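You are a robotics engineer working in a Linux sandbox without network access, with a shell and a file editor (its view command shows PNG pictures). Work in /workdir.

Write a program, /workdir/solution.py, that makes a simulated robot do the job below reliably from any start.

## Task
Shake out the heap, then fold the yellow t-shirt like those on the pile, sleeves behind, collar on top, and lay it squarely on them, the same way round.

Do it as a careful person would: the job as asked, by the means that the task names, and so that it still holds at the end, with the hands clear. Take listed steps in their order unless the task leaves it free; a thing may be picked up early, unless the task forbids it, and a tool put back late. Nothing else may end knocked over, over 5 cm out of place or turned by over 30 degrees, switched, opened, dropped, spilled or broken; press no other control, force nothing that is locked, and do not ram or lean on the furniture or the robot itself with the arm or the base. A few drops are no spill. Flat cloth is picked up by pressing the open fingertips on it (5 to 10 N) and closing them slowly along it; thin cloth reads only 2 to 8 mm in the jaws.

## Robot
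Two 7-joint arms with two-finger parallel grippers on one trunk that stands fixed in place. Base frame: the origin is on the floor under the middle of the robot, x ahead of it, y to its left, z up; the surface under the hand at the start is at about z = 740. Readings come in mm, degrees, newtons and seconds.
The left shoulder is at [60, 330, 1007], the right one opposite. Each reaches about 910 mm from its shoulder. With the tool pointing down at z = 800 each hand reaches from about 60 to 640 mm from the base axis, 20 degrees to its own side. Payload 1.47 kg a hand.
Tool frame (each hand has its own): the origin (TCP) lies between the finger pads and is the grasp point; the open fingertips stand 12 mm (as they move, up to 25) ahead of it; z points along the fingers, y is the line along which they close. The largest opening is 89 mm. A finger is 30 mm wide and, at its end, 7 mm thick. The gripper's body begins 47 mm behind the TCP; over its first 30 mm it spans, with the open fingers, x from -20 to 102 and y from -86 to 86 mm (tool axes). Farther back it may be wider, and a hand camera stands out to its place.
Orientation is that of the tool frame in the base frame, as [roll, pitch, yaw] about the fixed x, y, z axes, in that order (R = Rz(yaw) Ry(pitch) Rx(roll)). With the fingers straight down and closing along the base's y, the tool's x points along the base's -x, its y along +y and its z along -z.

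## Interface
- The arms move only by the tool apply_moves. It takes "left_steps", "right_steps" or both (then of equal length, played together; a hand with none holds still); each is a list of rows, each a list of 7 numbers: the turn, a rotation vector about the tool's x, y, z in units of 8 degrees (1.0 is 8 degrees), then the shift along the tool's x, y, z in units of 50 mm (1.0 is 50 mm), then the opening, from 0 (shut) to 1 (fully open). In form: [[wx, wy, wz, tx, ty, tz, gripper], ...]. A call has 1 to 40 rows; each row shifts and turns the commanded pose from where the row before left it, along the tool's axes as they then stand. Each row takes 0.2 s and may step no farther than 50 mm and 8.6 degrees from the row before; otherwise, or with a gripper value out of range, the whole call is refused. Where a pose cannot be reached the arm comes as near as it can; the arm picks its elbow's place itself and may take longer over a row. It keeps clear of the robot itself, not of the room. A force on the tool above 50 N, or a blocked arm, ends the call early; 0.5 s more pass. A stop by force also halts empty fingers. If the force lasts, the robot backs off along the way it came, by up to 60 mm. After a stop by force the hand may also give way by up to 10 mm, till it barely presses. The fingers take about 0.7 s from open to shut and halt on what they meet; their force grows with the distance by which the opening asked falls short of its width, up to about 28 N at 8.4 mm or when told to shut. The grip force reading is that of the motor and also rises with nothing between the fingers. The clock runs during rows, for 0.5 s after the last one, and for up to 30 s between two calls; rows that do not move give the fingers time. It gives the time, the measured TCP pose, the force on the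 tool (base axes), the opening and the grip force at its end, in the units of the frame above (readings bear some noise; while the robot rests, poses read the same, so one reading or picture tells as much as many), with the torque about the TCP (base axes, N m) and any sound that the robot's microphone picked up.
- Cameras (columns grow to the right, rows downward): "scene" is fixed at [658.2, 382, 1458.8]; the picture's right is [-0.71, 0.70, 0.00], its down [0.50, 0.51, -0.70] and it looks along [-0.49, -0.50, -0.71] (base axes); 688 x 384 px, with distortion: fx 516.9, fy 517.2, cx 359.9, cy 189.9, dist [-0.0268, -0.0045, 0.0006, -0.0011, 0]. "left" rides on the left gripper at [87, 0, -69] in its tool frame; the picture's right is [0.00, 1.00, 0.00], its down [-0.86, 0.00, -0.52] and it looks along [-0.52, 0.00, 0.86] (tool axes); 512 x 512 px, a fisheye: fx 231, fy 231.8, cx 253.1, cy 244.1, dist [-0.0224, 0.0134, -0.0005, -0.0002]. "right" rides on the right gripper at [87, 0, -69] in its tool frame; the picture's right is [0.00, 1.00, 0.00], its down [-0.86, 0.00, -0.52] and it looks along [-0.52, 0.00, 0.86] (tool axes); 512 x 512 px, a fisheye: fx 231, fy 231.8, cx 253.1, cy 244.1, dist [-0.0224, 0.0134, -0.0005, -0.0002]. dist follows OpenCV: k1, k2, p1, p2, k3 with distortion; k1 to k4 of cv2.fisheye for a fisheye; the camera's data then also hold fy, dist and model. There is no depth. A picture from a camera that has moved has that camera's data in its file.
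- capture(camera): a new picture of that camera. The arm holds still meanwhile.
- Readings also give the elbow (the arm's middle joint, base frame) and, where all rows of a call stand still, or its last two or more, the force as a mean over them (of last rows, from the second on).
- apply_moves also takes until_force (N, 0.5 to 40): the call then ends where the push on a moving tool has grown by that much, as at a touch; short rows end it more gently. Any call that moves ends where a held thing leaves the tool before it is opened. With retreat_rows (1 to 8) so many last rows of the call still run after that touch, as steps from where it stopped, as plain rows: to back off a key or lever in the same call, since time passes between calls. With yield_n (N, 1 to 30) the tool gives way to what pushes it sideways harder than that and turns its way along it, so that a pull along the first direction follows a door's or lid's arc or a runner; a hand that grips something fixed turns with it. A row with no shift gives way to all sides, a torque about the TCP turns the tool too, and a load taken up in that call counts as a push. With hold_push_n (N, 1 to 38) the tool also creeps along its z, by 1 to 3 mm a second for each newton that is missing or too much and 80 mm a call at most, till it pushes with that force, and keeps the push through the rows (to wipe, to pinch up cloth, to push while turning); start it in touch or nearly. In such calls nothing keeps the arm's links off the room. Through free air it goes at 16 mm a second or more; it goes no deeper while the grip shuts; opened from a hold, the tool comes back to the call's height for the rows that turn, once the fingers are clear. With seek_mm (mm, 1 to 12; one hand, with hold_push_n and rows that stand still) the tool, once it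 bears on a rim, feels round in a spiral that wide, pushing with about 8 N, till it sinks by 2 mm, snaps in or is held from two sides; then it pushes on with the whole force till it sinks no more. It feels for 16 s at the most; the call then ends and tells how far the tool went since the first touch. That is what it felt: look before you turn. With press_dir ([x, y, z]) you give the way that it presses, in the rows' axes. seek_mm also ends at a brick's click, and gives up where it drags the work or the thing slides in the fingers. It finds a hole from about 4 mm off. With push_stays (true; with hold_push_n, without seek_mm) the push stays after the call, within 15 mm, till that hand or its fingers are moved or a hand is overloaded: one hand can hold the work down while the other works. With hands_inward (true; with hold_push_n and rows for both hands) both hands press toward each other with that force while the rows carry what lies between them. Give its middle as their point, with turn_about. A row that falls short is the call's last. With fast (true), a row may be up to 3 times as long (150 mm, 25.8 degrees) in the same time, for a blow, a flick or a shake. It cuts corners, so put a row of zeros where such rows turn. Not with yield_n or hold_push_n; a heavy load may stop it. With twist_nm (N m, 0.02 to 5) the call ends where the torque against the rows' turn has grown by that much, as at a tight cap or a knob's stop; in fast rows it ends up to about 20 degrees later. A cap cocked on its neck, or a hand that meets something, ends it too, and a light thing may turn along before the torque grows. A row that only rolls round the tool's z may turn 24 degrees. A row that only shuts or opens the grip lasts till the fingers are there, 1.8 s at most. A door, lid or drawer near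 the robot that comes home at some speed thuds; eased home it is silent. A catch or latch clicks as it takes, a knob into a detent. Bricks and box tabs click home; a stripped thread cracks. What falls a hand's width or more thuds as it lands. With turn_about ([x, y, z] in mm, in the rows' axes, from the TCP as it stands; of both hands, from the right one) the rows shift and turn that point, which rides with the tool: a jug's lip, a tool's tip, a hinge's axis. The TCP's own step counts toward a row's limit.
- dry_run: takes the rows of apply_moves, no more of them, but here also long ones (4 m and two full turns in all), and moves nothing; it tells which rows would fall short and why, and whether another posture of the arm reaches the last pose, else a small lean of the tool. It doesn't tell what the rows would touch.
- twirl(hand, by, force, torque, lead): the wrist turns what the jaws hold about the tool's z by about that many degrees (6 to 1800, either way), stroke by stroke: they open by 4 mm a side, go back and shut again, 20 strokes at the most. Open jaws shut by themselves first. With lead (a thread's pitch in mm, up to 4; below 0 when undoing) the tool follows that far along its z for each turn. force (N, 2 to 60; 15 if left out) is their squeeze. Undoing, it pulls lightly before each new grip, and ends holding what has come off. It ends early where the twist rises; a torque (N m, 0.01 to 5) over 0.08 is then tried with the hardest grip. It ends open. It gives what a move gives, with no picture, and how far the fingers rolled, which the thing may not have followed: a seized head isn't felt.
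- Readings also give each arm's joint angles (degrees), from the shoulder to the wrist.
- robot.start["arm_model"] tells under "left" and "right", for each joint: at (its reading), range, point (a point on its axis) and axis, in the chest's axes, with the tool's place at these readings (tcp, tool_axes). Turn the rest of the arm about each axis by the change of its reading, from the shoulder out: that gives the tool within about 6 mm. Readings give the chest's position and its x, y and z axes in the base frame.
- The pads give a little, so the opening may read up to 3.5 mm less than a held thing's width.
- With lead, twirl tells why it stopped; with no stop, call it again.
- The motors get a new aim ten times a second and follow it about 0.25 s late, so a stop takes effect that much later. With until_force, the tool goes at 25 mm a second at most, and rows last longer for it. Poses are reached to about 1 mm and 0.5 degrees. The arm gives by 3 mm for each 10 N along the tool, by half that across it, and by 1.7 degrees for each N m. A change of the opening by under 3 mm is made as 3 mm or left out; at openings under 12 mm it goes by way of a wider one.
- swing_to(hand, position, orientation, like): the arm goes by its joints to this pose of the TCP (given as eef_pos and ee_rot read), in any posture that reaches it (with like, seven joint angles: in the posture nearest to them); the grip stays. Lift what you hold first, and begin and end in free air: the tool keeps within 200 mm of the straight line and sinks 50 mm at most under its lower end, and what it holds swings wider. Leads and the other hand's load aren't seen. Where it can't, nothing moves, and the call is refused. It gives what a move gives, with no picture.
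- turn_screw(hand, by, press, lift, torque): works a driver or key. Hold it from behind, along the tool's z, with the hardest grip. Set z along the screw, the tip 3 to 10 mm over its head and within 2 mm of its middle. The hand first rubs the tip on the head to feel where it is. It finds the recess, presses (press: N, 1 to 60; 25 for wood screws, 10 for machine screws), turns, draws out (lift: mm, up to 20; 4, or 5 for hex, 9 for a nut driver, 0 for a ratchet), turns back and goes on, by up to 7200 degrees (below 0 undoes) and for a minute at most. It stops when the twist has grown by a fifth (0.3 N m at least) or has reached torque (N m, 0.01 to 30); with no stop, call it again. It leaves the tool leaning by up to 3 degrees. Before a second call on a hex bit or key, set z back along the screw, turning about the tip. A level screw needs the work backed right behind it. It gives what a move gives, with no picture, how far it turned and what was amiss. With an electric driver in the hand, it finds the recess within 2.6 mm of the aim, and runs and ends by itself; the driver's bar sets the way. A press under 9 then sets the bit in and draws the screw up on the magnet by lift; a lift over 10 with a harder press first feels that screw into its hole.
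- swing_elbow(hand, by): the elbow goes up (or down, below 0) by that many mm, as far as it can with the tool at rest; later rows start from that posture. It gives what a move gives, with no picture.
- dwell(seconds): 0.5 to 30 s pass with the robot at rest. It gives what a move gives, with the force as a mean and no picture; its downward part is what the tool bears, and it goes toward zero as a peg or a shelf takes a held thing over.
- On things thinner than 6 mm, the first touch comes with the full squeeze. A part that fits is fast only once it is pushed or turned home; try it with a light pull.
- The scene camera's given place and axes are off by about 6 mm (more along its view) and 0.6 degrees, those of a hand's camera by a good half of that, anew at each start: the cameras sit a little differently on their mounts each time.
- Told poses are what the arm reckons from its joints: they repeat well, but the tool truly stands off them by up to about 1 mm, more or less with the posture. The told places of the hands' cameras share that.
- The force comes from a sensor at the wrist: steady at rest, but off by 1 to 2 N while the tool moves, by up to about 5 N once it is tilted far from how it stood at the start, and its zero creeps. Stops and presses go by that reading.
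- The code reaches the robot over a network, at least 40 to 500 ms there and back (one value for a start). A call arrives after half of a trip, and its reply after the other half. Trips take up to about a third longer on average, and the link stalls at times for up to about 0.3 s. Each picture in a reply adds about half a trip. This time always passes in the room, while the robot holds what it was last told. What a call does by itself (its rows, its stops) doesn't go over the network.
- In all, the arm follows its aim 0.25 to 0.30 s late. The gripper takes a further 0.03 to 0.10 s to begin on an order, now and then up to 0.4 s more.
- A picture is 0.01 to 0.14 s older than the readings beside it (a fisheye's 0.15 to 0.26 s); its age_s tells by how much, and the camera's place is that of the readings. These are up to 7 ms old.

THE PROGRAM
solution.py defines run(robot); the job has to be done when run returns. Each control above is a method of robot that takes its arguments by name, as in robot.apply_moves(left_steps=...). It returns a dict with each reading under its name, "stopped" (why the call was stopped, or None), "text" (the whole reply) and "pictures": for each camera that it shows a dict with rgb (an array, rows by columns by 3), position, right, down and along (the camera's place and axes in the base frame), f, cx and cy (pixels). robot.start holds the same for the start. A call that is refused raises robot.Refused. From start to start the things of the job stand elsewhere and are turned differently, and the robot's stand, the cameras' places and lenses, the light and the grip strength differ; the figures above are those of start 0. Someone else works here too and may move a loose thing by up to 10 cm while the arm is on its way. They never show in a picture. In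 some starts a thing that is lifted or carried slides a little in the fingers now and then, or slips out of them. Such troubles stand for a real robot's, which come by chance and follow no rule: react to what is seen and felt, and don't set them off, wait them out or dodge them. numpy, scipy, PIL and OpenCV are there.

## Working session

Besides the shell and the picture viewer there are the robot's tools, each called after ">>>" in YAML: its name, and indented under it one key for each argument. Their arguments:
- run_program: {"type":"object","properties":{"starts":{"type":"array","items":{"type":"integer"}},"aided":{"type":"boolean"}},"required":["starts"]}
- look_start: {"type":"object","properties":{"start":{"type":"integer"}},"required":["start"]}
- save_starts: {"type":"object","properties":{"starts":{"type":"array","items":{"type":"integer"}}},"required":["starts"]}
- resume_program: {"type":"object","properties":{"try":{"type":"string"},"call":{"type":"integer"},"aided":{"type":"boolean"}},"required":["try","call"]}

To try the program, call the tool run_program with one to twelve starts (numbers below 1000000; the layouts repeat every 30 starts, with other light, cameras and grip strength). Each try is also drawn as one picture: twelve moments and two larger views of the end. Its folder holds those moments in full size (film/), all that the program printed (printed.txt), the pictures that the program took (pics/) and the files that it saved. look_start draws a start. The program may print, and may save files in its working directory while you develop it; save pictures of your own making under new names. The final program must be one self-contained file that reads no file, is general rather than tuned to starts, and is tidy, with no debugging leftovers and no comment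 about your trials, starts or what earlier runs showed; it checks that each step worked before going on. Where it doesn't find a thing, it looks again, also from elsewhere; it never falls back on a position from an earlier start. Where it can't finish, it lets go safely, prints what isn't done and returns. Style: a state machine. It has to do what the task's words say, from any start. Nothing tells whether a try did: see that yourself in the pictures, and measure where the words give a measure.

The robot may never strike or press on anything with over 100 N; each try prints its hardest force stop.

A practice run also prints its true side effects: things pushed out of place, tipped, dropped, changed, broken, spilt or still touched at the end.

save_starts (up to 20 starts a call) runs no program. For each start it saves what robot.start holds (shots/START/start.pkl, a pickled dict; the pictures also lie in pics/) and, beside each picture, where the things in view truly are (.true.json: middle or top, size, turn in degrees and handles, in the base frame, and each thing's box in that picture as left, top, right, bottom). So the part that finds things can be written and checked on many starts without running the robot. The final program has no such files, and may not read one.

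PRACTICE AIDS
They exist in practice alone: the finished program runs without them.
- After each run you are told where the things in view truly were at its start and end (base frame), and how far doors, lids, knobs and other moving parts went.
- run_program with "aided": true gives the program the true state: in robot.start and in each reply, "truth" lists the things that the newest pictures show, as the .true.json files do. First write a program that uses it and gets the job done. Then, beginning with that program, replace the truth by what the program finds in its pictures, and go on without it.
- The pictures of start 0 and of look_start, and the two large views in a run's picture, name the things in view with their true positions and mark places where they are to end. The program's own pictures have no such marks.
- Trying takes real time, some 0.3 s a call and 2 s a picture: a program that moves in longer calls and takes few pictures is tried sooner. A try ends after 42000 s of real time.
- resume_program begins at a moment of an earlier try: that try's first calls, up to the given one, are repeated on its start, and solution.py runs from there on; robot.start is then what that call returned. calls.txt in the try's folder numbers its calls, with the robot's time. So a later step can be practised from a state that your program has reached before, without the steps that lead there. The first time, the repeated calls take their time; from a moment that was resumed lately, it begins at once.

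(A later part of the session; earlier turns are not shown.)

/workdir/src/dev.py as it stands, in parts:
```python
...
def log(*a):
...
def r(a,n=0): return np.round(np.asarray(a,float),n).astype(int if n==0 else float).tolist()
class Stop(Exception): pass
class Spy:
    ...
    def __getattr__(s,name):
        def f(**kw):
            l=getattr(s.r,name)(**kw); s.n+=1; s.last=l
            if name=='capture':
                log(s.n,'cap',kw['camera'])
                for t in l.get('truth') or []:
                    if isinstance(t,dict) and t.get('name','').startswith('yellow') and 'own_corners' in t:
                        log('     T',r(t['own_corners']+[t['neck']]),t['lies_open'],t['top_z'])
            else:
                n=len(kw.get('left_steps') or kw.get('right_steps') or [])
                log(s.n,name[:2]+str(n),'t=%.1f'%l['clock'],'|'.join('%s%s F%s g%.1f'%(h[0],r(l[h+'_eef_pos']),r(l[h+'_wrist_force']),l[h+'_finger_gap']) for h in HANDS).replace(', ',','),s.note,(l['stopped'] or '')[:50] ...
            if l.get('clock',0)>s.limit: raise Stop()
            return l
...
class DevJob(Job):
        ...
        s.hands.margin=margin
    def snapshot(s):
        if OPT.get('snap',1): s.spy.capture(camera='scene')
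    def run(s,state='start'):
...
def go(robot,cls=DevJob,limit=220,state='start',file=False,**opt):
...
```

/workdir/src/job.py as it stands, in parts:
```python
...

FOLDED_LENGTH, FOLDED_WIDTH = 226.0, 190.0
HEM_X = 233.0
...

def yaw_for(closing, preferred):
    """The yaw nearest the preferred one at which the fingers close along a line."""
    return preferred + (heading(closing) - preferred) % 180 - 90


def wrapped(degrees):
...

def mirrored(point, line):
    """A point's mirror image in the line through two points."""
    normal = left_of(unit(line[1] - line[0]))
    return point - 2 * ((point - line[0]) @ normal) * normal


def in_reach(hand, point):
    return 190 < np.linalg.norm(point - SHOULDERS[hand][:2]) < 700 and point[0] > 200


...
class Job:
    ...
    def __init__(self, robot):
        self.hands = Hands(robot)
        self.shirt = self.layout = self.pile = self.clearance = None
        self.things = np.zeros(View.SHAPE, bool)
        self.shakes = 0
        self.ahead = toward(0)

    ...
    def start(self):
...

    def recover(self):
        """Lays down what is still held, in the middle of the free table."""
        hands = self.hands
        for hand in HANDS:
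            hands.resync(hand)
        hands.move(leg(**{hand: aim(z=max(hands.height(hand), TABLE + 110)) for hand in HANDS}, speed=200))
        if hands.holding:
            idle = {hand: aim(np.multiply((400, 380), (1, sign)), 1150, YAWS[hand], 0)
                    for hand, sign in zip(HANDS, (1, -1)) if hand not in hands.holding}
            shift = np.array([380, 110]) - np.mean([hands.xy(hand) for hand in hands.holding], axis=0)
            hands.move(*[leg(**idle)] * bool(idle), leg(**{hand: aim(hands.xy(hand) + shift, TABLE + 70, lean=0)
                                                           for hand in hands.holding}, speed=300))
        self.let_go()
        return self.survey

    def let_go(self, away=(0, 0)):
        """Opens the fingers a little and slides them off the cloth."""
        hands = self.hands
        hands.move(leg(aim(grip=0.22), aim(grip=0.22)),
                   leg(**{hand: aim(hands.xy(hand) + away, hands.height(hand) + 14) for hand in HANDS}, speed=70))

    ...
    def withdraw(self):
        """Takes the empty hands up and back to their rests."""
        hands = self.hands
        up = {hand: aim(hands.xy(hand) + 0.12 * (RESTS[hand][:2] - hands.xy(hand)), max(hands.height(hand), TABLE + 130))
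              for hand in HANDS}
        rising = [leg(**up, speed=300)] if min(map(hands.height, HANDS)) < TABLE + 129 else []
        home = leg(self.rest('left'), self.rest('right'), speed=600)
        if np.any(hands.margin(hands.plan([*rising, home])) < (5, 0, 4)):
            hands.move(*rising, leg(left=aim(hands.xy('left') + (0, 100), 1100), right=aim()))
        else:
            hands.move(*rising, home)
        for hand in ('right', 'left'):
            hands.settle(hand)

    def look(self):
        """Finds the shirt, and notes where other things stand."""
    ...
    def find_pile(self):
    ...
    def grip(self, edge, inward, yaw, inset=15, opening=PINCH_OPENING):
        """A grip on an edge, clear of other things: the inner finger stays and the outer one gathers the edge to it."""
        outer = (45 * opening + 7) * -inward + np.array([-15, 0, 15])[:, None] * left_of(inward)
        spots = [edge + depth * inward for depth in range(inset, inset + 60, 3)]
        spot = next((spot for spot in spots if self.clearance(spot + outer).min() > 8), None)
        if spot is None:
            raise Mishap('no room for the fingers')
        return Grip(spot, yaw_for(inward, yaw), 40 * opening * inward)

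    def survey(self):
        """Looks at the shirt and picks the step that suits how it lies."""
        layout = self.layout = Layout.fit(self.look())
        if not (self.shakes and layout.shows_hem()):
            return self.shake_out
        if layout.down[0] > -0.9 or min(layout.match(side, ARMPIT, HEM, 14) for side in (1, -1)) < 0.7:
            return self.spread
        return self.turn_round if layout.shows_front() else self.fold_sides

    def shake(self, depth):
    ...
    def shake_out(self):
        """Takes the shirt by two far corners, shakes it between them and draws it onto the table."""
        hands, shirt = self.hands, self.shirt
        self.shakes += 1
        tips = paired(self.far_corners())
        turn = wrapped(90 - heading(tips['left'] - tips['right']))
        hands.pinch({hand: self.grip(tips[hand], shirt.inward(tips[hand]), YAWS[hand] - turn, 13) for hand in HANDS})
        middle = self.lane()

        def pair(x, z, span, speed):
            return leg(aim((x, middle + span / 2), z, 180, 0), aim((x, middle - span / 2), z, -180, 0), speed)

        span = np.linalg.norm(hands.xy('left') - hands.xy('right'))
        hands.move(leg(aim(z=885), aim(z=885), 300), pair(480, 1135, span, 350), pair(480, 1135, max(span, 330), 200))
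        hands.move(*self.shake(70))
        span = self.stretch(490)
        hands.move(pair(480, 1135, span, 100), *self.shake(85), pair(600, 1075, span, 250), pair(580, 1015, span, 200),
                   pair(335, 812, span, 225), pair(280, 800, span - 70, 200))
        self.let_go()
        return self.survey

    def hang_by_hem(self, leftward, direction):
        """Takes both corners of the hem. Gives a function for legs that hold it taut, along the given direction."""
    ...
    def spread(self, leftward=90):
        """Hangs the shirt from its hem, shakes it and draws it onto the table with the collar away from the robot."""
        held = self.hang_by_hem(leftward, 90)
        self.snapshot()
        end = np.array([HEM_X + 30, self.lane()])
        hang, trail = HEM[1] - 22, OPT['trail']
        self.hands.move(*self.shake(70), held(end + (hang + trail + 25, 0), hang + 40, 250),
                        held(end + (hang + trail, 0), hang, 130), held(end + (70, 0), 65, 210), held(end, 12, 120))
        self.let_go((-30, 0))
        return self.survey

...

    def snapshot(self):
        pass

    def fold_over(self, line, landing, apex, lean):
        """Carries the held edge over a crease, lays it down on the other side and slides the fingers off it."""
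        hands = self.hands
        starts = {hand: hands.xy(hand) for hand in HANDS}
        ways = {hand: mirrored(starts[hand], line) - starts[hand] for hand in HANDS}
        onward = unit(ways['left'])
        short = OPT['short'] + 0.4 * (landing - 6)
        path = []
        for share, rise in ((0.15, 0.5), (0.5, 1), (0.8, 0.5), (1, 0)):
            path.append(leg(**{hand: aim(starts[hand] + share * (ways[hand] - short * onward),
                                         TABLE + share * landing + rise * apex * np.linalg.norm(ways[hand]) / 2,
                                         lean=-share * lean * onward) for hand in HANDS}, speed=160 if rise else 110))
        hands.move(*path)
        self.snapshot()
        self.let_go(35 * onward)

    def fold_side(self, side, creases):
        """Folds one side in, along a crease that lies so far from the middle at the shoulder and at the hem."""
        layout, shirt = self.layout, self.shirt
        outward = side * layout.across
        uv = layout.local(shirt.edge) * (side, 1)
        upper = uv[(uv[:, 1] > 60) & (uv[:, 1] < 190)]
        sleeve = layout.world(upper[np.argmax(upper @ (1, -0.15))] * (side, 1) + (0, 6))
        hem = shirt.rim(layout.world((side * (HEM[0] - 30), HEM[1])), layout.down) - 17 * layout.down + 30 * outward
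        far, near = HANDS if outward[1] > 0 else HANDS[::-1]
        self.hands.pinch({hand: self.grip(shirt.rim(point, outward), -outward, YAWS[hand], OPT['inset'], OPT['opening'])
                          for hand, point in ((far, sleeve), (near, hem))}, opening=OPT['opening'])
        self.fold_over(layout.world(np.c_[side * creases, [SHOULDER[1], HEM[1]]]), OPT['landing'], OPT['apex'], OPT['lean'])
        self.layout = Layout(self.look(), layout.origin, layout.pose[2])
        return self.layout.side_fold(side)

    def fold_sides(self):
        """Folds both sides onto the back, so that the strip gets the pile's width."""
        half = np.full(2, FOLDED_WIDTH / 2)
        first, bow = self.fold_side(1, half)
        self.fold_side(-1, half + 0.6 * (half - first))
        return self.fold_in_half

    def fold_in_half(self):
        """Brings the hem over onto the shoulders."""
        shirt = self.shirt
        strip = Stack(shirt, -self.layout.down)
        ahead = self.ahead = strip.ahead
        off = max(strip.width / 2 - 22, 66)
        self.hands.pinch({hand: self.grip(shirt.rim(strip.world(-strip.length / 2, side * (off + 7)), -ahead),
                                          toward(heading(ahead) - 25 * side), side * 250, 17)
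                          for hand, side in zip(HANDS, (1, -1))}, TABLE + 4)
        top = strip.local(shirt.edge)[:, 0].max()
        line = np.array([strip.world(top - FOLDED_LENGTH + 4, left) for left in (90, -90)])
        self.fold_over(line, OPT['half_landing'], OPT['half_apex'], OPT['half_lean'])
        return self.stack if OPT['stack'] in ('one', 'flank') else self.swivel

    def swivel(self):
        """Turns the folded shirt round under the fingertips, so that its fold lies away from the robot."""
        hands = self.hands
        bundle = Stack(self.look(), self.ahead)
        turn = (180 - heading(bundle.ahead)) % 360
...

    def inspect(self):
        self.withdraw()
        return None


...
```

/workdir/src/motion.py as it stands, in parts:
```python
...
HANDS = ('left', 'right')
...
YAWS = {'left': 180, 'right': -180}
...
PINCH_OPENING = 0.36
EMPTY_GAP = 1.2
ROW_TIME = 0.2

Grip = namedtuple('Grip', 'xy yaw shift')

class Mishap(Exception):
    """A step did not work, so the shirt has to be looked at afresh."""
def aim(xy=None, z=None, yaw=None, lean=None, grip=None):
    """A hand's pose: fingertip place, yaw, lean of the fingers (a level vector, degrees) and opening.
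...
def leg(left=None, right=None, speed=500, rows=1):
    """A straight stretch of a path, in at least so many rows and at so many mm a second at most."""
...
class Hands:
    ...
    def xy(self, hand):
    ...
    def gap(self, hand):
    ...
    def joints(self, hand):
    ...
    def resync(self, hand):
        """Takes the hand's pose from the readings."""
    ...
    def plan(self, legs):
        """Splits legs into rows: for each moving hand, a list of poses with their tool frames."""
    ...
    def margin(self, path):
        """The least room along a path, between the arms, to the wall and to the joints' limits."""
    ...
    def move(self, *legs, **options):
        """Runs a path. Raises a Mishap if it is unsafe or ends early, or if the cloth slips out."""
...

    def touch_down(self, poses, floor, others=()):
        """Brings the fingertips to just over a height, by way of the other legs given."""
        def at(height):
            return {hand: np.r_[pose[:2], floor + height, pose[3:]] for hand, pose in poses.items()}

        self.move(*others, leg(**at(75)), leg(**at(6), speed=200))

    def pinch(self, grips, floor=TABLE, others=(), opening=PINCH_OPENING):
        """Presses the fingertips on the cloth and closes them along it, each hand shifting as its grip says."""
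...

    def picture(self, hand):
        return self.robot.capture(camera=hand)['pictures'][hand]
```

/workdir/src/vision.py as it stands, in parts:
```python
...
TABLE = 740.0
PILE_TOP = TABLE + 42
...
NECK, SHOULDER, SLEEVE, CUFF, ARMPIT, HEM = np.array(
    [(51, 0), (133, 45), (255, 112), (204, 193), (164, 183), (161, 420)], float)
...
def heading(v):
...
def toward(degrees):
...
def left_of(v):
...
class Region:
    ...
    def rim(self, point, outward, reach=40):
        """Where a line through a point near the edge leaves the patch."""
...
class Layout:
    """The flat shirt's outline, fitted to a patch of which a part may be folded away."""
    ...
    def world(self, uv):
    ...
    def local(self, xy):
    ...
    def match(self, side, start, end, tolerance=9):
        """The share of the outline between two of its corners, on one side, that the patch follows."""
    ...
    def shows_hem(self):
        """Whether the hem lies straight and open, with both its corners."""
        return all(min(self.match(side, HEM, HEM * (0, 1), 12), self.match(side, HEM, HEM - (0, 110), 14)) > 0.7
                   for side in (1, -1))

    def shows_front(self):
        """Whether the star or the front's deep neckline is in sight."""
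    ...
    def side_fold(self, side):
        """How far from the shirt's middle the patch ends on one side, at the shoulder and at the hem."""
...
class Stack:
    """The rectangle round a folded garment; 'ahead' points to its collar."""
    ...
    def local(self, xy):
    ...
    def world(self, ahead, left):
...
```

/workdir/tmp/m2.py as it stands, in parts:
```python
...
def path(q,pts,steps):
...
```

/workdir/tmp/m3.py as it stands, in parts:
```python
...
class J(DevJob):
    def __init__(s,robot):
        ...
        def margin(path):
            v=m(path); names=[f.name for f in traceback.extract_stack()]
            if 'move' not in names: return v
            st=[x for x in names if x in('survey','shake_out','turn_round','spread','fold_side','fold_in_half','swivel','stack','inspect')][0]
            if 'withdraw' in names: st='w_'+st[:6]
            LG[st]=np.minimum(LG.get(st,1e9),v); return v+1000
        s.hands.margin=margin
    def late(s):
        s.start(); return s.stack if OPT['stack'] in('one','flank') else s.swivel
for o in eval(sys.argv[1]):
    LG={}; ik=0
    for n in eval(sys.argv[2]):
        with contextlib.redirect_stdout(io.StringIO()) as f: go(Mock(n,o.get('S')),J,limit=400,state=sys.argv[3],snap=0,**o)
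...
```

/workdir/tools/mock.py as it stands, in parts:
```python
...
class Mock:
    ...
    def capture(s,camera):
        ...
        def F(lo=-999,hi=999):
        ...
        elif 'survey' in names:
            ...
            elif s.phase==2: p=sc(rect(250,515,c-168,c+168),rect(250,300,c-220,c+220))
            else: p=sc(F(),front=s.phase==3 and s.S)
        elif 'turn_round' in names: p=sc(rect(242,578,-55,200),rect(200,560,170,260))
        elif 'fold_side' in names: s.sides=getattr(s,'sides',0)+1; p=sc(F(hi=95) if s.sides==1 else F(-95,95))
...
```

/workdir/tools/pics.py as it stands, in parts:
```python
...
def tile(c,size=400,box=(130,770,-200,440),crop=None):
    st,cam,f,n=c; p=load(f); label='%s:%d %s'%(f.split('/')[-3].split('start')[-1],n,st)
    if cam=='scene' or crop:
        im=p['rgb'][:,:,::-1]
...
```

```bash
cd /workdir; python - <<'E'
import re
s=open('src/motion.py').read()
s=s.replace("EMPTY_GAP = 1.2","EMPTY_GAP = 0.55")
s=s.replace("Grip = namedtuple('Grip', 'xy yaw shift')","Grip = namedtuple('Grip', 'xy yaw inward lean', defaults=[np.zeros(2), 0])")
a=s.index("    def touch_down"); b=s.index("    def picture")
s=s[:a]+'''    def pinch(self, grips, floor=TABLE, opening=PINCH_OPENING, slide=0):
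        """Presses the fingertips on the cloth and closes them along it.

        The finger on a grip's inward side stays and the other gathers the cloth to it. A hand that
        comes up empty tries again, deeper in and pressing harder."""
        def at(inset, height):
            return {hand: aim(grip.xy + inset * grip.inward, floor + height, grip.yaw, grip.lean, opening)
                    for hand, grip in grips.items()}

        for deeper, height, push in ((0, 75, 7), (5, 25, 10), (10, 25, 10)):
            self.move(leg(**at(deeper - slide, height)), leg(**at(deeper - slide, 6), speed=200),
                      *[leg(**at(deeper, 6))] * bool(slide))
            closed = {hand: aim(grip.xy + (deeper + 40 * opening) * grip.inward, grip=0) for hand, grip in grips.items()}
            self.move(leg(**{hand: aim() for hand in grips}, rows=3), leg(**closed, rows=5), hold_push_n=push)
            self.holding |= {hand for hand in grips if self.gap(hand) >= EMPTY_GAP}
            grips = {hand: grip for hand, grip in grips.items() if hand not in self.holding}
            if not grips:
                return
        self.move(leg(**{hand: aim(grip=opening) for hand in HANDS}, rows=2))
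        raise Mishap('a pinch took no cloth')

'''+s[b:]
open('src/motion.py','w').write(s)

s=open('src/vision.py').read()
s=s.replace("min(self.match(side, HEM, HEM * (0, 1), 12), self.match(side, HEM, HEM - (0, 110), 14)) > 0.7","min(self.match(side, HEM, HEM * (0, 1), 25), self.match(side, HEM, HEM - (0, 110), 22)) > 0.73")
open('src/vision.py','w').write(s)

s=open('src/job.py').read()
a=s.index("FOLDED_LENGTH"); b=s.index("def yaw_for")
s=s[:a]+'''FOLDED_LENGTH, FOLDED_WIDTH = 228.0, 186.0
HEM_X = 233.0
OPT = dict(trail=25, taut=3, lays=2, far=170, near=120, lean=35, over=8, via=60, landing=10, opening=0.36,
           stack_opening=0.4, stack_lean=15, pile_trail=30, top=10, yaws=(270, -90), leans=(10, 0), pile_leans=(22, 8), edge=18)


'''+s[b:]
a=s.index("def mirrored"); b=s.index("def in_reach"); s=s[:a]+s[b:]
s=s.replace("        self.shakes = 0\n","        self.shakes = self.lays = 0\n")
a=s.index("    def recover"); b=s.index("    def let_go")
s=s[:a]+'''    def recover(self):
        """Lays down what is still held, in the middle of the free table."""
        hands = self.hands
        for hand in HANDS:
            hands.resync(hand)
        idle = [hand for hand in HANDS if hand not in hands.holding]
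        hands.move(leg(**{hand: aim(grip=PINCH_OPENING) for hand in idle}, rows=2) if idle else leg(aim(), aim()),
                   leg(**{hand: aim(z=max(hands.height(hand), TABLE + 110)) for hand in HANDS}, speed=200))
        if hands.holding:
            aside = {hand: aim((400, 380 if hand == 'left' else -300), 1150, YAWS[hand], 0) for hand in idle}
            shift = np.array([400, 90]) - np.mean([hands.xy(hand) for hand in hands.holding], axis=0)
            hands.move(*[leg(**aside)] * bool(idle),
                       *[leg(**{hand: aim(hands.xy(hand) + shift + (ahead, 0), TABLE + lift, lean=0)
                                for hand in hands.holding}, speed=300) for ahead, lift in ((60, 420), (-80, 70))])
        self.let_go()
        return self.survey

'''+s[b:]
s=s.replace('''    def let_go(self, away=(0, 0)):
        """Opens the fingers a little and slides them off the cloth."""
        hands = self.hands
        hands.move(leg(aim(grip=0.22), aim(grip=0.22)),''','''    def let_go(self, away=(0, 0), opening=0.22):
        """Opens the fingers a little and slides them off the cloth."""
        hands = self.hands
        hands.move(leg(aim(grip=opening), aim(grip=opening)),''')
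s=s.replace("if np.any(hands.margin(hands.plan([*rising, home])) < (5, 0, 4)):","if abs(hands.joints('right')[2]) > 60 or np.any(hands.margin(hands.plan([*rising, home])) < (5, 15, 4)):")
s=s.replace("return Grip(spot, yaw_for(inward, yaw), 40 * opening * inward)","return Grip(spot, yaw_for(inward, yaw), inward)")
s=s.replace('''        if layout.down[0] > -0.9 or min(layout.match(side, ARMPIT, HEM, 14) for side in (1, -1)) < 0.7:
            return self.spread
        return self.turn_round if layout.shows_front() else self.fold_sides
''','''        if layout.down[0] > -0.9:
            return self.spread
        if not layout.shows_front():
            return self.turn_round
        return self.spread if self.lays < OPT['lays'] else self.fold_sides
''')
s=s.replace("YAWS[hand] - turn, 13) for hand in HANDS})","YAWS[hand] - turn, 13) for hand in HANDS},\n                    slide=12)")
s=s.replace("        self.shakes += 1\n","        self.shakes, self.lays = self.shakes + 1, 0\n")
s=s.replace("        held = self.hang_by_hem(leftward, 90)\n        self.snapshot()\n","        held = self.hang_by_hem(leftward, 90)\n        self.lays += 1\n")
a=s.index("    def fold_over"); b=s.index("    def inspect")
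s=s[:a]+'''    def fold_side(self, side, creases):
        """Lifts one side by its crease and lays it down again with the sleeve and the side's strip trailing underneath.

        The crease lies so far from the shirt's middle at the shoulder and at the hem."""
        hands, layout, shirt = self.hands, self.layout, self.shirt
        outward, down = side * layout.across, layout.down
        shoulder = shirt.rim(layout.world((side * creases[0], 25)), -down) + 21 * down
        hem = shirt.rim(layout.world((side * creases[1], HEM[1])), down) - 19 * down
        far, near = HANDS if outward[1] > 0 else HANDS[::-1]
        hands.pinch({hand: Grip(spot, yaw_for(outward, YAWS[hand]), -outward)
                     for hand, spot in ((far, shoulder), (near, hem))}, opening=OPT['opening'])
        starts = {far: hands.xy(far) - OPT['taut'] / 2 * down, near: hands.xy(near) + OPT['taut'] / 2 * down}
        lifts = {far: OPT['far'], near: OPT['near']}

        def held(back, lift, lean, speed, rows=1):
            shares = {hand: min(lifts[hand] / lift, 1) for hand in HANDS}
            return leg(**{hand: aim(starts[hand] - back * shares[hand] * outward, TABLE + lift * shares[hand],
                                    lean=-lean * outward) for hand in HANDS}, speed=speed, rows=rows)

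        top, lean, over = OPT['far'], OPT['lean'], OPT['over']
        hands.move(held(25, 75, 0, 200), held(0.85 * top, top, lean, 200), held(0.85 * top, top, lean, 200, 2),
                   held(0.62 * top, 0.82 * top, lean, 140), held(OPT['via'] - over, 60, lean, 140),
                   held(-over, OPT['landing'], lean, 110))
        self.let_go(22 * outward)
        self.layout = Layout(self.look(), layout.origin, layout.pose[2])
        return self.layout.side_fold(side)

    def fold_sides(self):
        """Folds both sides behind, so that the strip gets the pile's width."""
        half = np.full(2, FOLDED_WIDTH / 2)
        for side in OPT.get('sides', (1, -1)):
            self.fold_side(side, half)
        return self.stack

    def stack(self):
        """Lifts the strip by its middle, so that it folds in half, and draws it onto the pile with the collar on top."""
        hands, shirt = self.hands, self.shirt
        strip = Stack(shirt, -self.layout.down)
        pile = self.pile = self.find_pile()
        fold = strip.local(shirt.edge)[:, 0].max() - FOLDED_LENGTH
        leftward = left_of(strip.ahead)
        spots = {hand: shirt.rim(strip.world(fold, side * strip.width / 2), side * leftward) - OPT['edge'] * side * leftward
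                 for hand, side in zip(HANDS, (1, -1))}
        hands.pinch({hand: Grip(spots[hand], yaw + heading(strip.ahead), lean=-lean * leftward)
                     for hand, yaw, lean in zip(HANDS, OPT['yaws'], OPT['leans'])}, TABLE + 4, OPT['stack_opening'])
        between = hands.xy('left') - hands.xy('right')
        middle, span = hands.xy('right') + between / 2, np.linalg.norm(between) + OPT['taut']
        turn = wrapped(heading(pile.ahead) - heading(strip.ahead))
        hang, goal = FOLDED_LENGTH - 16, pile.world(12 - pile.length / 2, 0)

        def held(centre, z, speed, share=1, dip=0):
            ahead = toward(heading(strip.ahead) + share * turn)
            return leg(**{hand: aim(centre + side * span / 2 * left_of(ahead), z, yaw + heading(ahead),
                                    dip * ahead - (lean + share * (later - lean)) * left_of(ahead))
                          for hand, side, yaw, lean, later in zip(HANDS, (1, -1), OPT['yaws'], OPT['leans'], OPT['pile_leans'])},
                       speed=speed)

        above, dip = goal + (hang + OPT['pile_trail'] + 15) * pile.ahead, OPT['stack_lean']
        hands.move(held(middle, TABLE + hang + 20, 180, 0),
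                   *[held(middle + share * (above - middle), PILE_TOP + hang + 25, 220, share) for share in np.linspace(0, 1, 5)[1:]])
        self.snapshot()
        hands.move(held(above - 15 * pile.ahead, PILE_TOP + hang - 5, 110), held(goal + 65 * pile.ahead, PILE_TOP + 65, 140, dip=dip),
                   held(goal, PILE_TOP + OPT['top'], 90, dip=dip))
        self.let_go(-12 * pile.ahead, 0.3)
        return self.inspect

'''+s[b:]
open('src/job.py','w').write(s)

s=open('tools/mock.py').read()
s=s.replace("else: p=sc(F(),front=s.phase==3 and s.S)","else: p=sc(F(),front=not(s.phase==3 and s.S))")
open('tools/mock.py','w').write(s)
s=open('src/dev.py').read()
s=s.replace("""l[h+'_finger_gap']) for h in HANDS).replace(', ',','),s.note""","""l[h+'_finger_gap']) for h in HANDS).replace(', ',','),'e'+str(r(l.get('right_elbow',0))).replace(' ',''),'j'+str(r(l['right_joint angles'][:3])).replace(' ',''),s.note""")
open('src/dev.py','w').write(s)
E
python tools/mock.py 18 "lax=999,snap=0,limit=400" | cut -c1-190
```

```text
{'trail': 25, 'taut': 3, 'lays': 2, 'far': 170, 'near': 120, 'lean': 35, 'over': 8, 'via': 60, 'landing': 10, 'opening': 0.36, 'stack_opening': 0.4, 'stack_lean': 15, 'pile_trail': 30, 'top'
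== start
1 sw0 t=1.8 l[397,238,1093] F[0] g89.0|r[420,-200,1125] F[0] g89.0 e0 j[1,-18,15]   
2 sw0 t=3.6 l[390,110,1160] F[0] g89.0|r[420,-200,1125] F[0] g89.0 e0 j[1,-18,15]   
3 cap right
== survey
4 ap1 t=4.6 l[390,110,1160] F[0] g32.0|r[420,-200,1125] F[0] g32.0 e0 j[1,-18,15] m[194,98,72]  
5 cap left
   box [403, 68] 46 [168, 234] fill 74
   fit 239 area 292 [255, 144, 286] front False hem False [[7, 8, 1, 0], [0, 0, 0, 0]] folds [([111, 174], 118), None]
== shake_out
6 ap7 t=6.8 l[340,158,771] F[0] g32.0|r[452,-33,771] F[0] g32.0 e0 j[14,24,23] m[104,101,21]  
7 ap8 t=9.2 l[347,145,767] F[0] g3.5|r[451,-19,767] F[0] g3.5 e0 j[16,26,23] m[77,145,23]  
8 ap10 t=12.0 l[480,240,1160] F[0] g3.5|r[480,-90,1160] F[0] g3.5 e0 j[6,5,25] m[67,115,26]  
9 ap8 t=14.4 l[480,240,1160] F[0] g3.5|r[480,-90,1160] F[0] g3.5 e0 j[6,5,25] m[210,112,74]  
10 ap16 t=18.2 l[480,315,1160] F[0] g3.5|r[480,-165,1160] F[0] g3.5 e0 j[0,-3,20] m[220,103,82]  
11 ap24 t=23.8 l[284,274,824] F[0] g3.5|r[280,-125,825] F[0] g3.5 e0 j[14,-20,32] m[276,97,15]  
12 ap2 t=25.0 l[285,274,838] F[0] g19.6|r[280,-125,839] F[0] g19.6 e0 j[15,-23,31] m[275,92,15]  
== survey
13 ap5 t=26.8 l[390,110,1160] F[0] g32.0|r[420,-200,1125] F[0] g32.0 e0 j[4,-18,13] m[194,84,23]  
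14 cap left
   box [382, 76] 0 [266, 441] fill 81
   fit 588 area 953 [94, 78, 270] front False hem True [[0, 4, 9, 10], [0, 4, 10, 10]] folds [([106, 210], 133), ([102, 202], 131)]
== spread
15 ap6 t=28.8 l[499,226,771] F[0] g32.0|r[500,-75,771] F[0] g32.0 e0 j[15,26,16] m[75,95,48]  
16 ap8 t=31.2 l[485,226,767] F[0] g3.5|r[486,-75,767] F[0] g3.5 e0 j[15,25,16] m[75,142,45]  
17 ap10 t=34.0 l[440,252,1255] F[0] g3.5|r[439,-53,1255] F[0] g3.5 e0 j[18,12,24] m[76,113,42]  
18 ap32 t=41.2 l[265,226,777] F[0] g3.5|r[263,-77,777] F[0] g3.5 e0 j[19,-4,33] m[75,112,7]  
19 ap4 t=42.8 l[236,225,790] F[0] g19.6|r[233,-77,791] F[0] g19.6 e0 j[24,-11,34] m[71,106,7]  
== survey
20 ap6 t=44.8 l[390,110,1160] F[0] g32.0|r[420,-200,1125] F[0] g32.0 e0 j[-7,-19,21] m[67,62,18]  
21 sw0 t=46.6 l[390,110,1160] F[0] g32.0|r[420,-200,1125] F[0] g32.0 e0 j[-7,-19,21]   
22 cap left
   box [440, 75] 0 [415, 480] fill 73
   fit 1663 area 1447 [653, 75, 90] front True hem True [[10, 10, 10, 10], [10, 10, 10, 10]] folds [([235, 133], 47), ([236, 132], 47)]
== spread
23 ap6 t=48.6 l[251,218,770] F[0] g32.0|r[248,-68,771] F[0] g32.0 e0 j[20,-3,36] m[53,80,8]  
24 ap8 t=51.0 l[264,218,767] F[0] g3.5|r[263,-68,767] F[0] g3.5 e0 j[18,0,34] m[56,123,8]  
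25 ap10 t=53.8 l[440,245,1255] F[0] g3.5|r[439,-46,1255] F[0] g3.5 e0 j[18,11,25] m[57,80,10]  
26 ap32 t=61.0 l[264,219,777] F[0] g3.5|r[263,-70,777] F[0] g3.5 e0 j[18,-3,34] m[61,114,8]  
27 ap4 t=62.6 l[236,218,790] F[0] g19.6|r[233,-70,791] F[0] g19.6 e0 j[23,-10,36] m[58,109,8]  
== survey
28 ap6 t=64.6 l[390,110,1160] F[0] g32.0|r[420,-200,1125] F[0] g32.0 e0 j[-7,-19,22] m[55,66,19]  
29 cap left
   box [440, 75] 0 [415, 480] fill 73
   fit 1663 area 1447 [653, 75, 90] front True hem True [[10, 10, 10, 10], [10, 10, 10, 10]] folds [([235, 133], 47), ([236, 132], 47)]
== fold_sides
   crease 1 [93, 93]
30 ap7 t=66.8 l[609,168,771] F[0] g32.0|r[252,168,771] F[0] g32.0 e0 j[30,37,42] m[59,114,56]  
31 ap8 t=69.2 l[609,154,767] F[0] g3.5|r[252,154,767] F[0] g3.5 e0 j[29,36,42] m[93,211,66]  
32 ap18 t=73.6 l[611,176,770] F[0] g3.5|r[251,176,770] F[0] g3.5 e0 j[55,64,36] m[55,171,54]  
33 ap3 t=75.0 l[611,198,784] F[0] g19.6|r[251,197,785] F[0] g19.6 e0 j[58,65,35] m[73,333,52]  
34 ap6 t=77.0 l[390,110,1160] F[0] g32.0|r[420,-200,1125] F[0] g32.0 e0 j[-2,-18,17] m[46,102,59]  
35 sw0 t=78.8 l[390,110,1160] F[0] g32.0|r[420,-200,1125] F[0] g32.0 e0 j[-2,-18,17]   
36 cap left
   box [428, 39] -16 [427, 345] fill 76
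   fit 1045 area 1111 [654, 75, 90] front False hem False [[2, 0, 0, 7], [10, 10, 10, 10]] folds [([95, 91], 1), ([237, 133], 47)]
   crease -1 [93, 93]
37 ap6 t=80.8 l[253,-17,771] F[0] g32.0|r[610,-18,771] F[0] g32.0 e0 j[15,47,20] m[107,105,37]  
38 ap8 t=83.2 l[253,-3,767] F[0] g3.5|r[610,-3,767] F[0] g3.5 e0 j[16,49,20] m[160,164,34]  
39 ap18 t=87.6 l[251,-25,770] F[0] g3.5|r[611,-25,770] F[0] g3.5 e0 j[-15,50,42] m[122,56,32]  
40 ap3 t=89.0 l[251,-47,784] F[0] g19.6|r[611,-47,784] F[0] g19.6 e0 j[-18,48,43] m[145,43,68]  
41 ap5 t=90.8 l[390,110,1160] F[0] g32.0|r[420,-200,1125] F[0] g32.0 e0 j[-41,-28,45] m[91,32,66]  
42 sw0 t=92.6 l[390,110,1160] F[0] g32.0|r[420,-200,1125] F[0] g32.0 e0 j[1,-18,15]   
43 cap left
   box [441, 74] 1 [416, 193] fill 97
   fit 421 area 780 [654, 75, 90] front False hem False [[2, 0, 0, 7], [2, 0, 0, 7]] folds [([96, 92], 1), ([95, 95], 0)]
== stack
44 cap right
45 ap6 t=94.6 l[424,155,774] F[0] g35.6|r[425,-3,775] F[0] g35.6 e0 j[20,23,22] m[25,97,35]  
46 ap8 t=97.0 l[424,155,770] F[0] g3.5|r[425,-3,771] F[0] g3.5 e0 j[20,24,22] m[25,158,35]  
47 ap19 t=101.6 l[511,-292,1040] F[0] g3.5|r[517,-458,1043] F[0] g3.5 e0 j[-9,-3,-3] m[25,31,33]  
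   MARGIN [37, -18, -12]  (16, 8, [-36, -318, 1288], [-18, -28, -21, 169, -11, 42, -119]) (16, 'left', [76, 34, -3, 105, -24, 17, 187])
48 ap16 t=105.6 l[250,-301,814] F[0] g3.5|r[261,-468,817] F[0] g3.5 e0 j[-18,-28,-21] m[37,-18,-12]  
   MARGIN [55, -35, -13]  (3, 8, [-36, -319, 1288], [-18, -28, -22, 165, -10, 51, -121]) (3, 'left', [78, 32, -3, 106, -24, 18, 188])
49 ap3 t=107.0 l[238,-301,828] F[0] g26.7|r[250,-469,830] F[0] g26.7 e0 j[-18,-28,-22] m[55,-35,-13]  
== inspect
   MARGIN [74, -21, -10]  (1, 8, [-33, -321, 1289], [-15, -28, -17, 159, -7, 62, -117]) (1, 'left', [75, 25, -2, 111, -23, 20, 185])
   MARGIN [74, -21, -10]  (1, 8, [-33, -321, 1289], [-15, -28, -17, 159, -7, 62, -117]) (1, 'left', [75, 25, -2, 111, -23, 20, 185])
50 ap7 t=109.2 l[390,110,1160] F[0] g32.0|r[420,-200,1125] F[0] g32.0 e0 j[-19,-21,30] m[74,-21,-10]  
51 sw0 t=111.0 l[390,110,1160] F[0] g32.0|r[420,-200,1125] F[0] g32.0 e0 j[1,-18,15]   
52 sw0 t=112.8 l[390,110,1160] F[0] g32.0|r[420,-200,1125] F[0] g32.0 e0 j[1,-18,15]   
53 cap right
   RESULT off [0, 0] turn 0 size [222, 188] pile [222, 188]
54 cap scene
sta so spr spr fs sta ins RESULT off [0, 0] turn 0 size [222, 188] pile [222, 188]
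```

```bash
cd /workdir; python - <<'E'
s=open('tools/mock.py').read()
s=s.replace("        elif 'turn_round' in names","        elif 'late' in names: p=sc(F(-95,95))\n        elif 'turn_round' in names")
open('tools/mock.py','w').write(s)
s=open('tmp/m3.py').read()
s=s.replace("s.start(); return s.stack if OPT['stack'] in('one','flank') else s.swivel","s.start(); s.layout=Layout(s.look(),np.array([653,80]),90); return s.stack")
s=s.replace("if 'withdraw' in names: st=","if st=='late': return v+1000\n            if 'withdraw' in names: st=").replace("'stack','inspect')]","'stack','inspect','late')]")
s=s.replace("    def late(s):","    def inspect(s): s.withdraw()\n    def late(s):")
s=s.replace("    LG={}; ik=0\n","    LG={}; ik=0; OPT.update(BASE)\n").replace("for o in eval","BASE=dict(OPT)\nfor o in eval")
open('tmp/m3.py','w').write(s)
E
time python tmp/m3.py "[dict(yaws=y,stack_lean=d,pile_leans=p) for y in ((270,-90),(245,-90),(245,-115),(235,-125),(65,-115),(115,-65)) for d in (0,) for p in ((15,8),(20,16))]" "(2,10,18,22,25,19,27,13,8)" late
```

```text
{'yaws': (270, -90), 'stack_lean': 0, 'pile_leans': (15, 8)} {stack: [10,-3,-33],w_inspec: [18,6,-31]} ik 0
{'yaws': (270, -90), 'stack_lean': 0, 'pile_leans': (20, 16)} {stack: [9,8,-37],w_inspec: [16,22,-34]} ik 0
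{'yaws': (245, -90), 'stack_lean': 0, 'pile_leans': (15, 8)} {stack: [-1,-3,-7],w_inspec: [7,6,-5]} ik 0
{'yaws': (245, -90), 'stack_lean': 0, 'pile_leans': (20, 16)} {stack: [-1,8,-11],w_inspec: [7,22,-8]} ik 0
{'yaws': (245, -115), 'stack_lean': 0, 'pile_leans': (15, 8)} {stack: [16,-8,-7],w_inspec: [24,6,-5]} ik 0
{'yaws': (245, -115), 'stack_lean': 0, 'pile_leans': (20, 16)} {stack: [14,3,-11],w_inspec: [23,16,-8]} ik 0
{'yaws': (235, -125), 'stack_lean': 0, 'pile_leans': (15, 8)} {stack: [26,-11,3],w_inspec: [35,2,6]} ik 0
{'yaws': (235, -125), 'stack_lean': 0, 'pile_leans': (20, 16)} {stack: [24,-1,0],w_inspec: [33,13,3]} ik 0
{'yaws': (65, -115), 'stack_lean': 0, 'pile_leans': (15, 8)} {stack: [10,-8,11],w_inspec: [18,6,20]} ik 0
{'yaws': (65, -115), 'stack_lean': 0, 'pile_leans': (20, 16)} {stack: [6,3,9],w_inspec: [14,16,20]} ik 0
{'yaws': (115, -65), 'stack_lean': 0, 'pile_leans': (15, 8)} {stack: [-7,-12,11],w_inspec: [-8,2,20]} ik 0
{'yaws': (115, -65), 'stack_lean': 0, 'pile_leans': (20, 16)} {stack: [-14,-1,9],w_inspec: [-6,13,20]} ik 0
real	0m53.186s
user	0m52.919s
sys	0m0.528s
```

```bash
cd /workdir; python - <<'E'
s=open('src/job.py').read()
s=s.replace("    def snapshot(self):","    def snapshot(self, camera='scene'):")
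s=s.replace('''                   held(0.62 * top, 0.82 * top, lean, 140), held(OPT['via'] - over, 60, lean, 140),
                   held(-over, OPT['landing'], lean, 110))''','''                   held(0.62 * top, 0.82 * top, lean, 140), held(OPT['via'] - over, 60, lean, 140))
        self.snapshot(far)
        hands.move(held(-over, OPT['landing'], lean, 110))''')
open('src/job.py','w').write(s)
s=open('src/dev.py').read()
s=s.replace("""    def snapshot(s):
        if OPT.get('snap',1): s.spy.capture(camera='scene')""","""    def snapshot(s,camera='scene'):
        if OPT.get('snap',1): log('snap'); s.spy.capture(camera=camera)""")
open('src/dev.py','w').write(s)
s=open('tools/pics.py').read()
s=s.replace("        m=re.match(r'(\\d+) cap (\\w+)',l)\n        if m and len(out)<len(files): out.append((st,m[2],files[len(out)],int(m[1])))","        m=re.match(r'(\\d+) cap (\\w+)',l)\n        if m and len(out)<len(files): out.append((st,'snap' if prev=='snap' and m[2]!='scene' else m[2],files[len(out)],int(m[1])))\n        prev=l.strip()")
s=s.replace("    if cam=='scene' or crop:","    if cam=='snap' and not crop: crop=(0,0,512,512)\n    if cam=='scene' or crop:")
open('tools/pics.py','w').write(s)
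E
cat > solution.py <<'E'
import sys; sys.path.insert(0,'/workdir/src')
from dev import *
T=[(170,120,35,8,60,10,.36),(170,170,35,8,60,10,.36),(170,120,20,8,60,10,.36),(170,120,35,22,75,10,.36),(150,100,45,0,45,12,.36),(185,140,35,8,85,10,.5)]
Y=[(270,-90),(65,-115),(240,-120)]
V={31:(0,2,0,.4,15,30,10),33:(1,1,0,.55,30,30,10),35:(2,2,0,.4,0,15,10),36:(3,1,0,.55,15,50,16),37:(4,2,2,.55,15,30,16),38:(5,1,1,.4,0,30,10),
   41:(0,1,1,.55,15,15,10),42:(1,2,0,.4,30,50,10),48:(2,1,1,.55,0,50,16),50:(3,2,0,.55,0,30,10),53:(4,1,2,.4,30,15,16),55:(5,2,1,.4,15,30,10)}
class J(DevJob):
    def shake_out(s):
        if s.shakes>=2: raise Stop()
        return super().shake_out()
def options(n):
    t,lays,y,so,dip,tr,top=V[n]
    return dict(zip('far near lean over via landing opening'.split(),T[t]),lays=lays,yaws=Y[y],stack_opening=so,stack_lean=dip,pile_trail=tr,top=top,pile_leans=(19,14) if n in(38,48) else (15,4),lax=(12,8,6))
def run(robot):
    go(robot,J,limit=150,file=True,**options(int(os.getcwd().split('start')[-1])))
E
cat > tmp/m4.py <<'E'
import sys,io,contextlib,re; sys.path.insert(0,'tools'); sys.path.insert(0,'.')
from mock import *
import solution
for n in (eval(sys.argv[1]) if len(sys.argv)>1 else solution.V):
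    with contextlib.redirect_stdout(io.StringIO()) as f: go(Mock(n%30),solution.J,limit=400,**dict(solution.options(n),snap=0))
    t=f.getvalue(); print(n,t.splitlines()[-1][:200],re.findall(r't=([\d.]+)',t)[-1],*re.findall(r'MARGIN (\[.*?\])',t),*re.findall(r'MISHAP.*|IK.*',t)[:3])
E
python tmp/m4.py
```

```text
31 sta so spr spr fs sta ins RESULT off [0, 0] turn 0 size [223, 188] pile [223, 188] 114.2 [30, 80, 4] [34, 94, 4]
33 sta so spr fs sta rec fs sta rec fs sta 178.6 [15, 87, -44] [9, 92, 23] [9, 131, 23] [15, 87, -44] [9, 92, 23] [9, 131, 23] [15, 87, -44] MISHAP the arms have no room for a move MISHAP the arms have no room for a move MISHAP the arms have no room for a move
35 sta so spr spr fs sta ins RESULT off [0, 0] turn 0 size [222, 186] pile [222, 186] 112.4
36 sta so spr fs sta ins RESULT off [0, 0] turn 0 size [221, 187] pile [221, 187] 96.8
37 sta so spr spr fs sta ins RESULT off [0, 0] turn 0 size [222, 187] pile [222, 187] 112.8 [85, 9, 64] [85, 9, 64] [33, 74, 0] [68, 65, 0]
38 sta so spr fs sta ins RESULT off [0, 0] turn 0 size [223, 188] pile [223, 188] 97.6
41 sta so spr fs sta ins RESULT off [0, 0] turn 0 size [222, 186] pile [222, 186] 96.4
42 sta so spr spr fs sta rec fs sta rec fs sta 196.6 [8, 86, -47] [9, 91, 24] [9, 131, 24] [8, 86, -47] [9, 91, 24] [9, 131, 24] [8, 86, -47] MISHAP the arms have no room for a move MISHAP the arms have no room for a move MISHAP the arms have no room for a move
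48 sta so spr fs sta ins RESULT off [0, 0] turn 0 size [222, 188] pile [222, 188] 96.6 [34, 9, 13]
50 sta so spr spr fs sta ins RESULT off [0, 0] turn 0 size [222, 187] pile [222, 187] 112.8
53 sta so spr fs sta rec fs sta rec fs sta 173.6 [32, 91, -20] [10, 96, 20] [10, 133, 20] [32, 91, -20] [10, 96, 20] [10, 133, 20] [32, 91, -20] MISHAP the arms have no room for a move MISHAP the arms have no room for a move MISHAP the arms have no room for a move
55 sta so spr spr fs sta ins RESULT off [0, 0] turn 0 size [222, 187] pile [222, 187] 115.0
```

```bash
cd /workdir; sed -i 's/33:(1,1,0,.55,30/33:(1,1,0,.55,18/; s/42:(1,2,0,.4,30/42:(1,2,0,.4,10/; s/53:(4,1,2,.4,30/53:(4,1,2,.4,15/; s/37:(4,2,2,.55,15/37:(4,2,2,.55,5/' solution.py; python tmp/m4.py "(33,42,53,37)"
```

```text
33 sta so spr fs sta ins RESULT off [0, 0] turn 0 size [222, 188] pile [222, 188] 96.4 [20, 87, 4] [16, 98, 4]
42 sta so spr spr fs sta ins RESULT off [0, 0] turn 0 size [223, 188] pile [223, 188] 112.6 [12, 96, 13]
53 sta so spr fs sta ins RESULT off [0, 0] turn 0 size [223, 188] pile [223, 188] 94.8
37 sta so spr spr fs sta ins RESULT off [0, 0] turn 0 size [222, 187] pile [222, 187] 112.8 [85, 9, 64] [85, 9, 64]
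```

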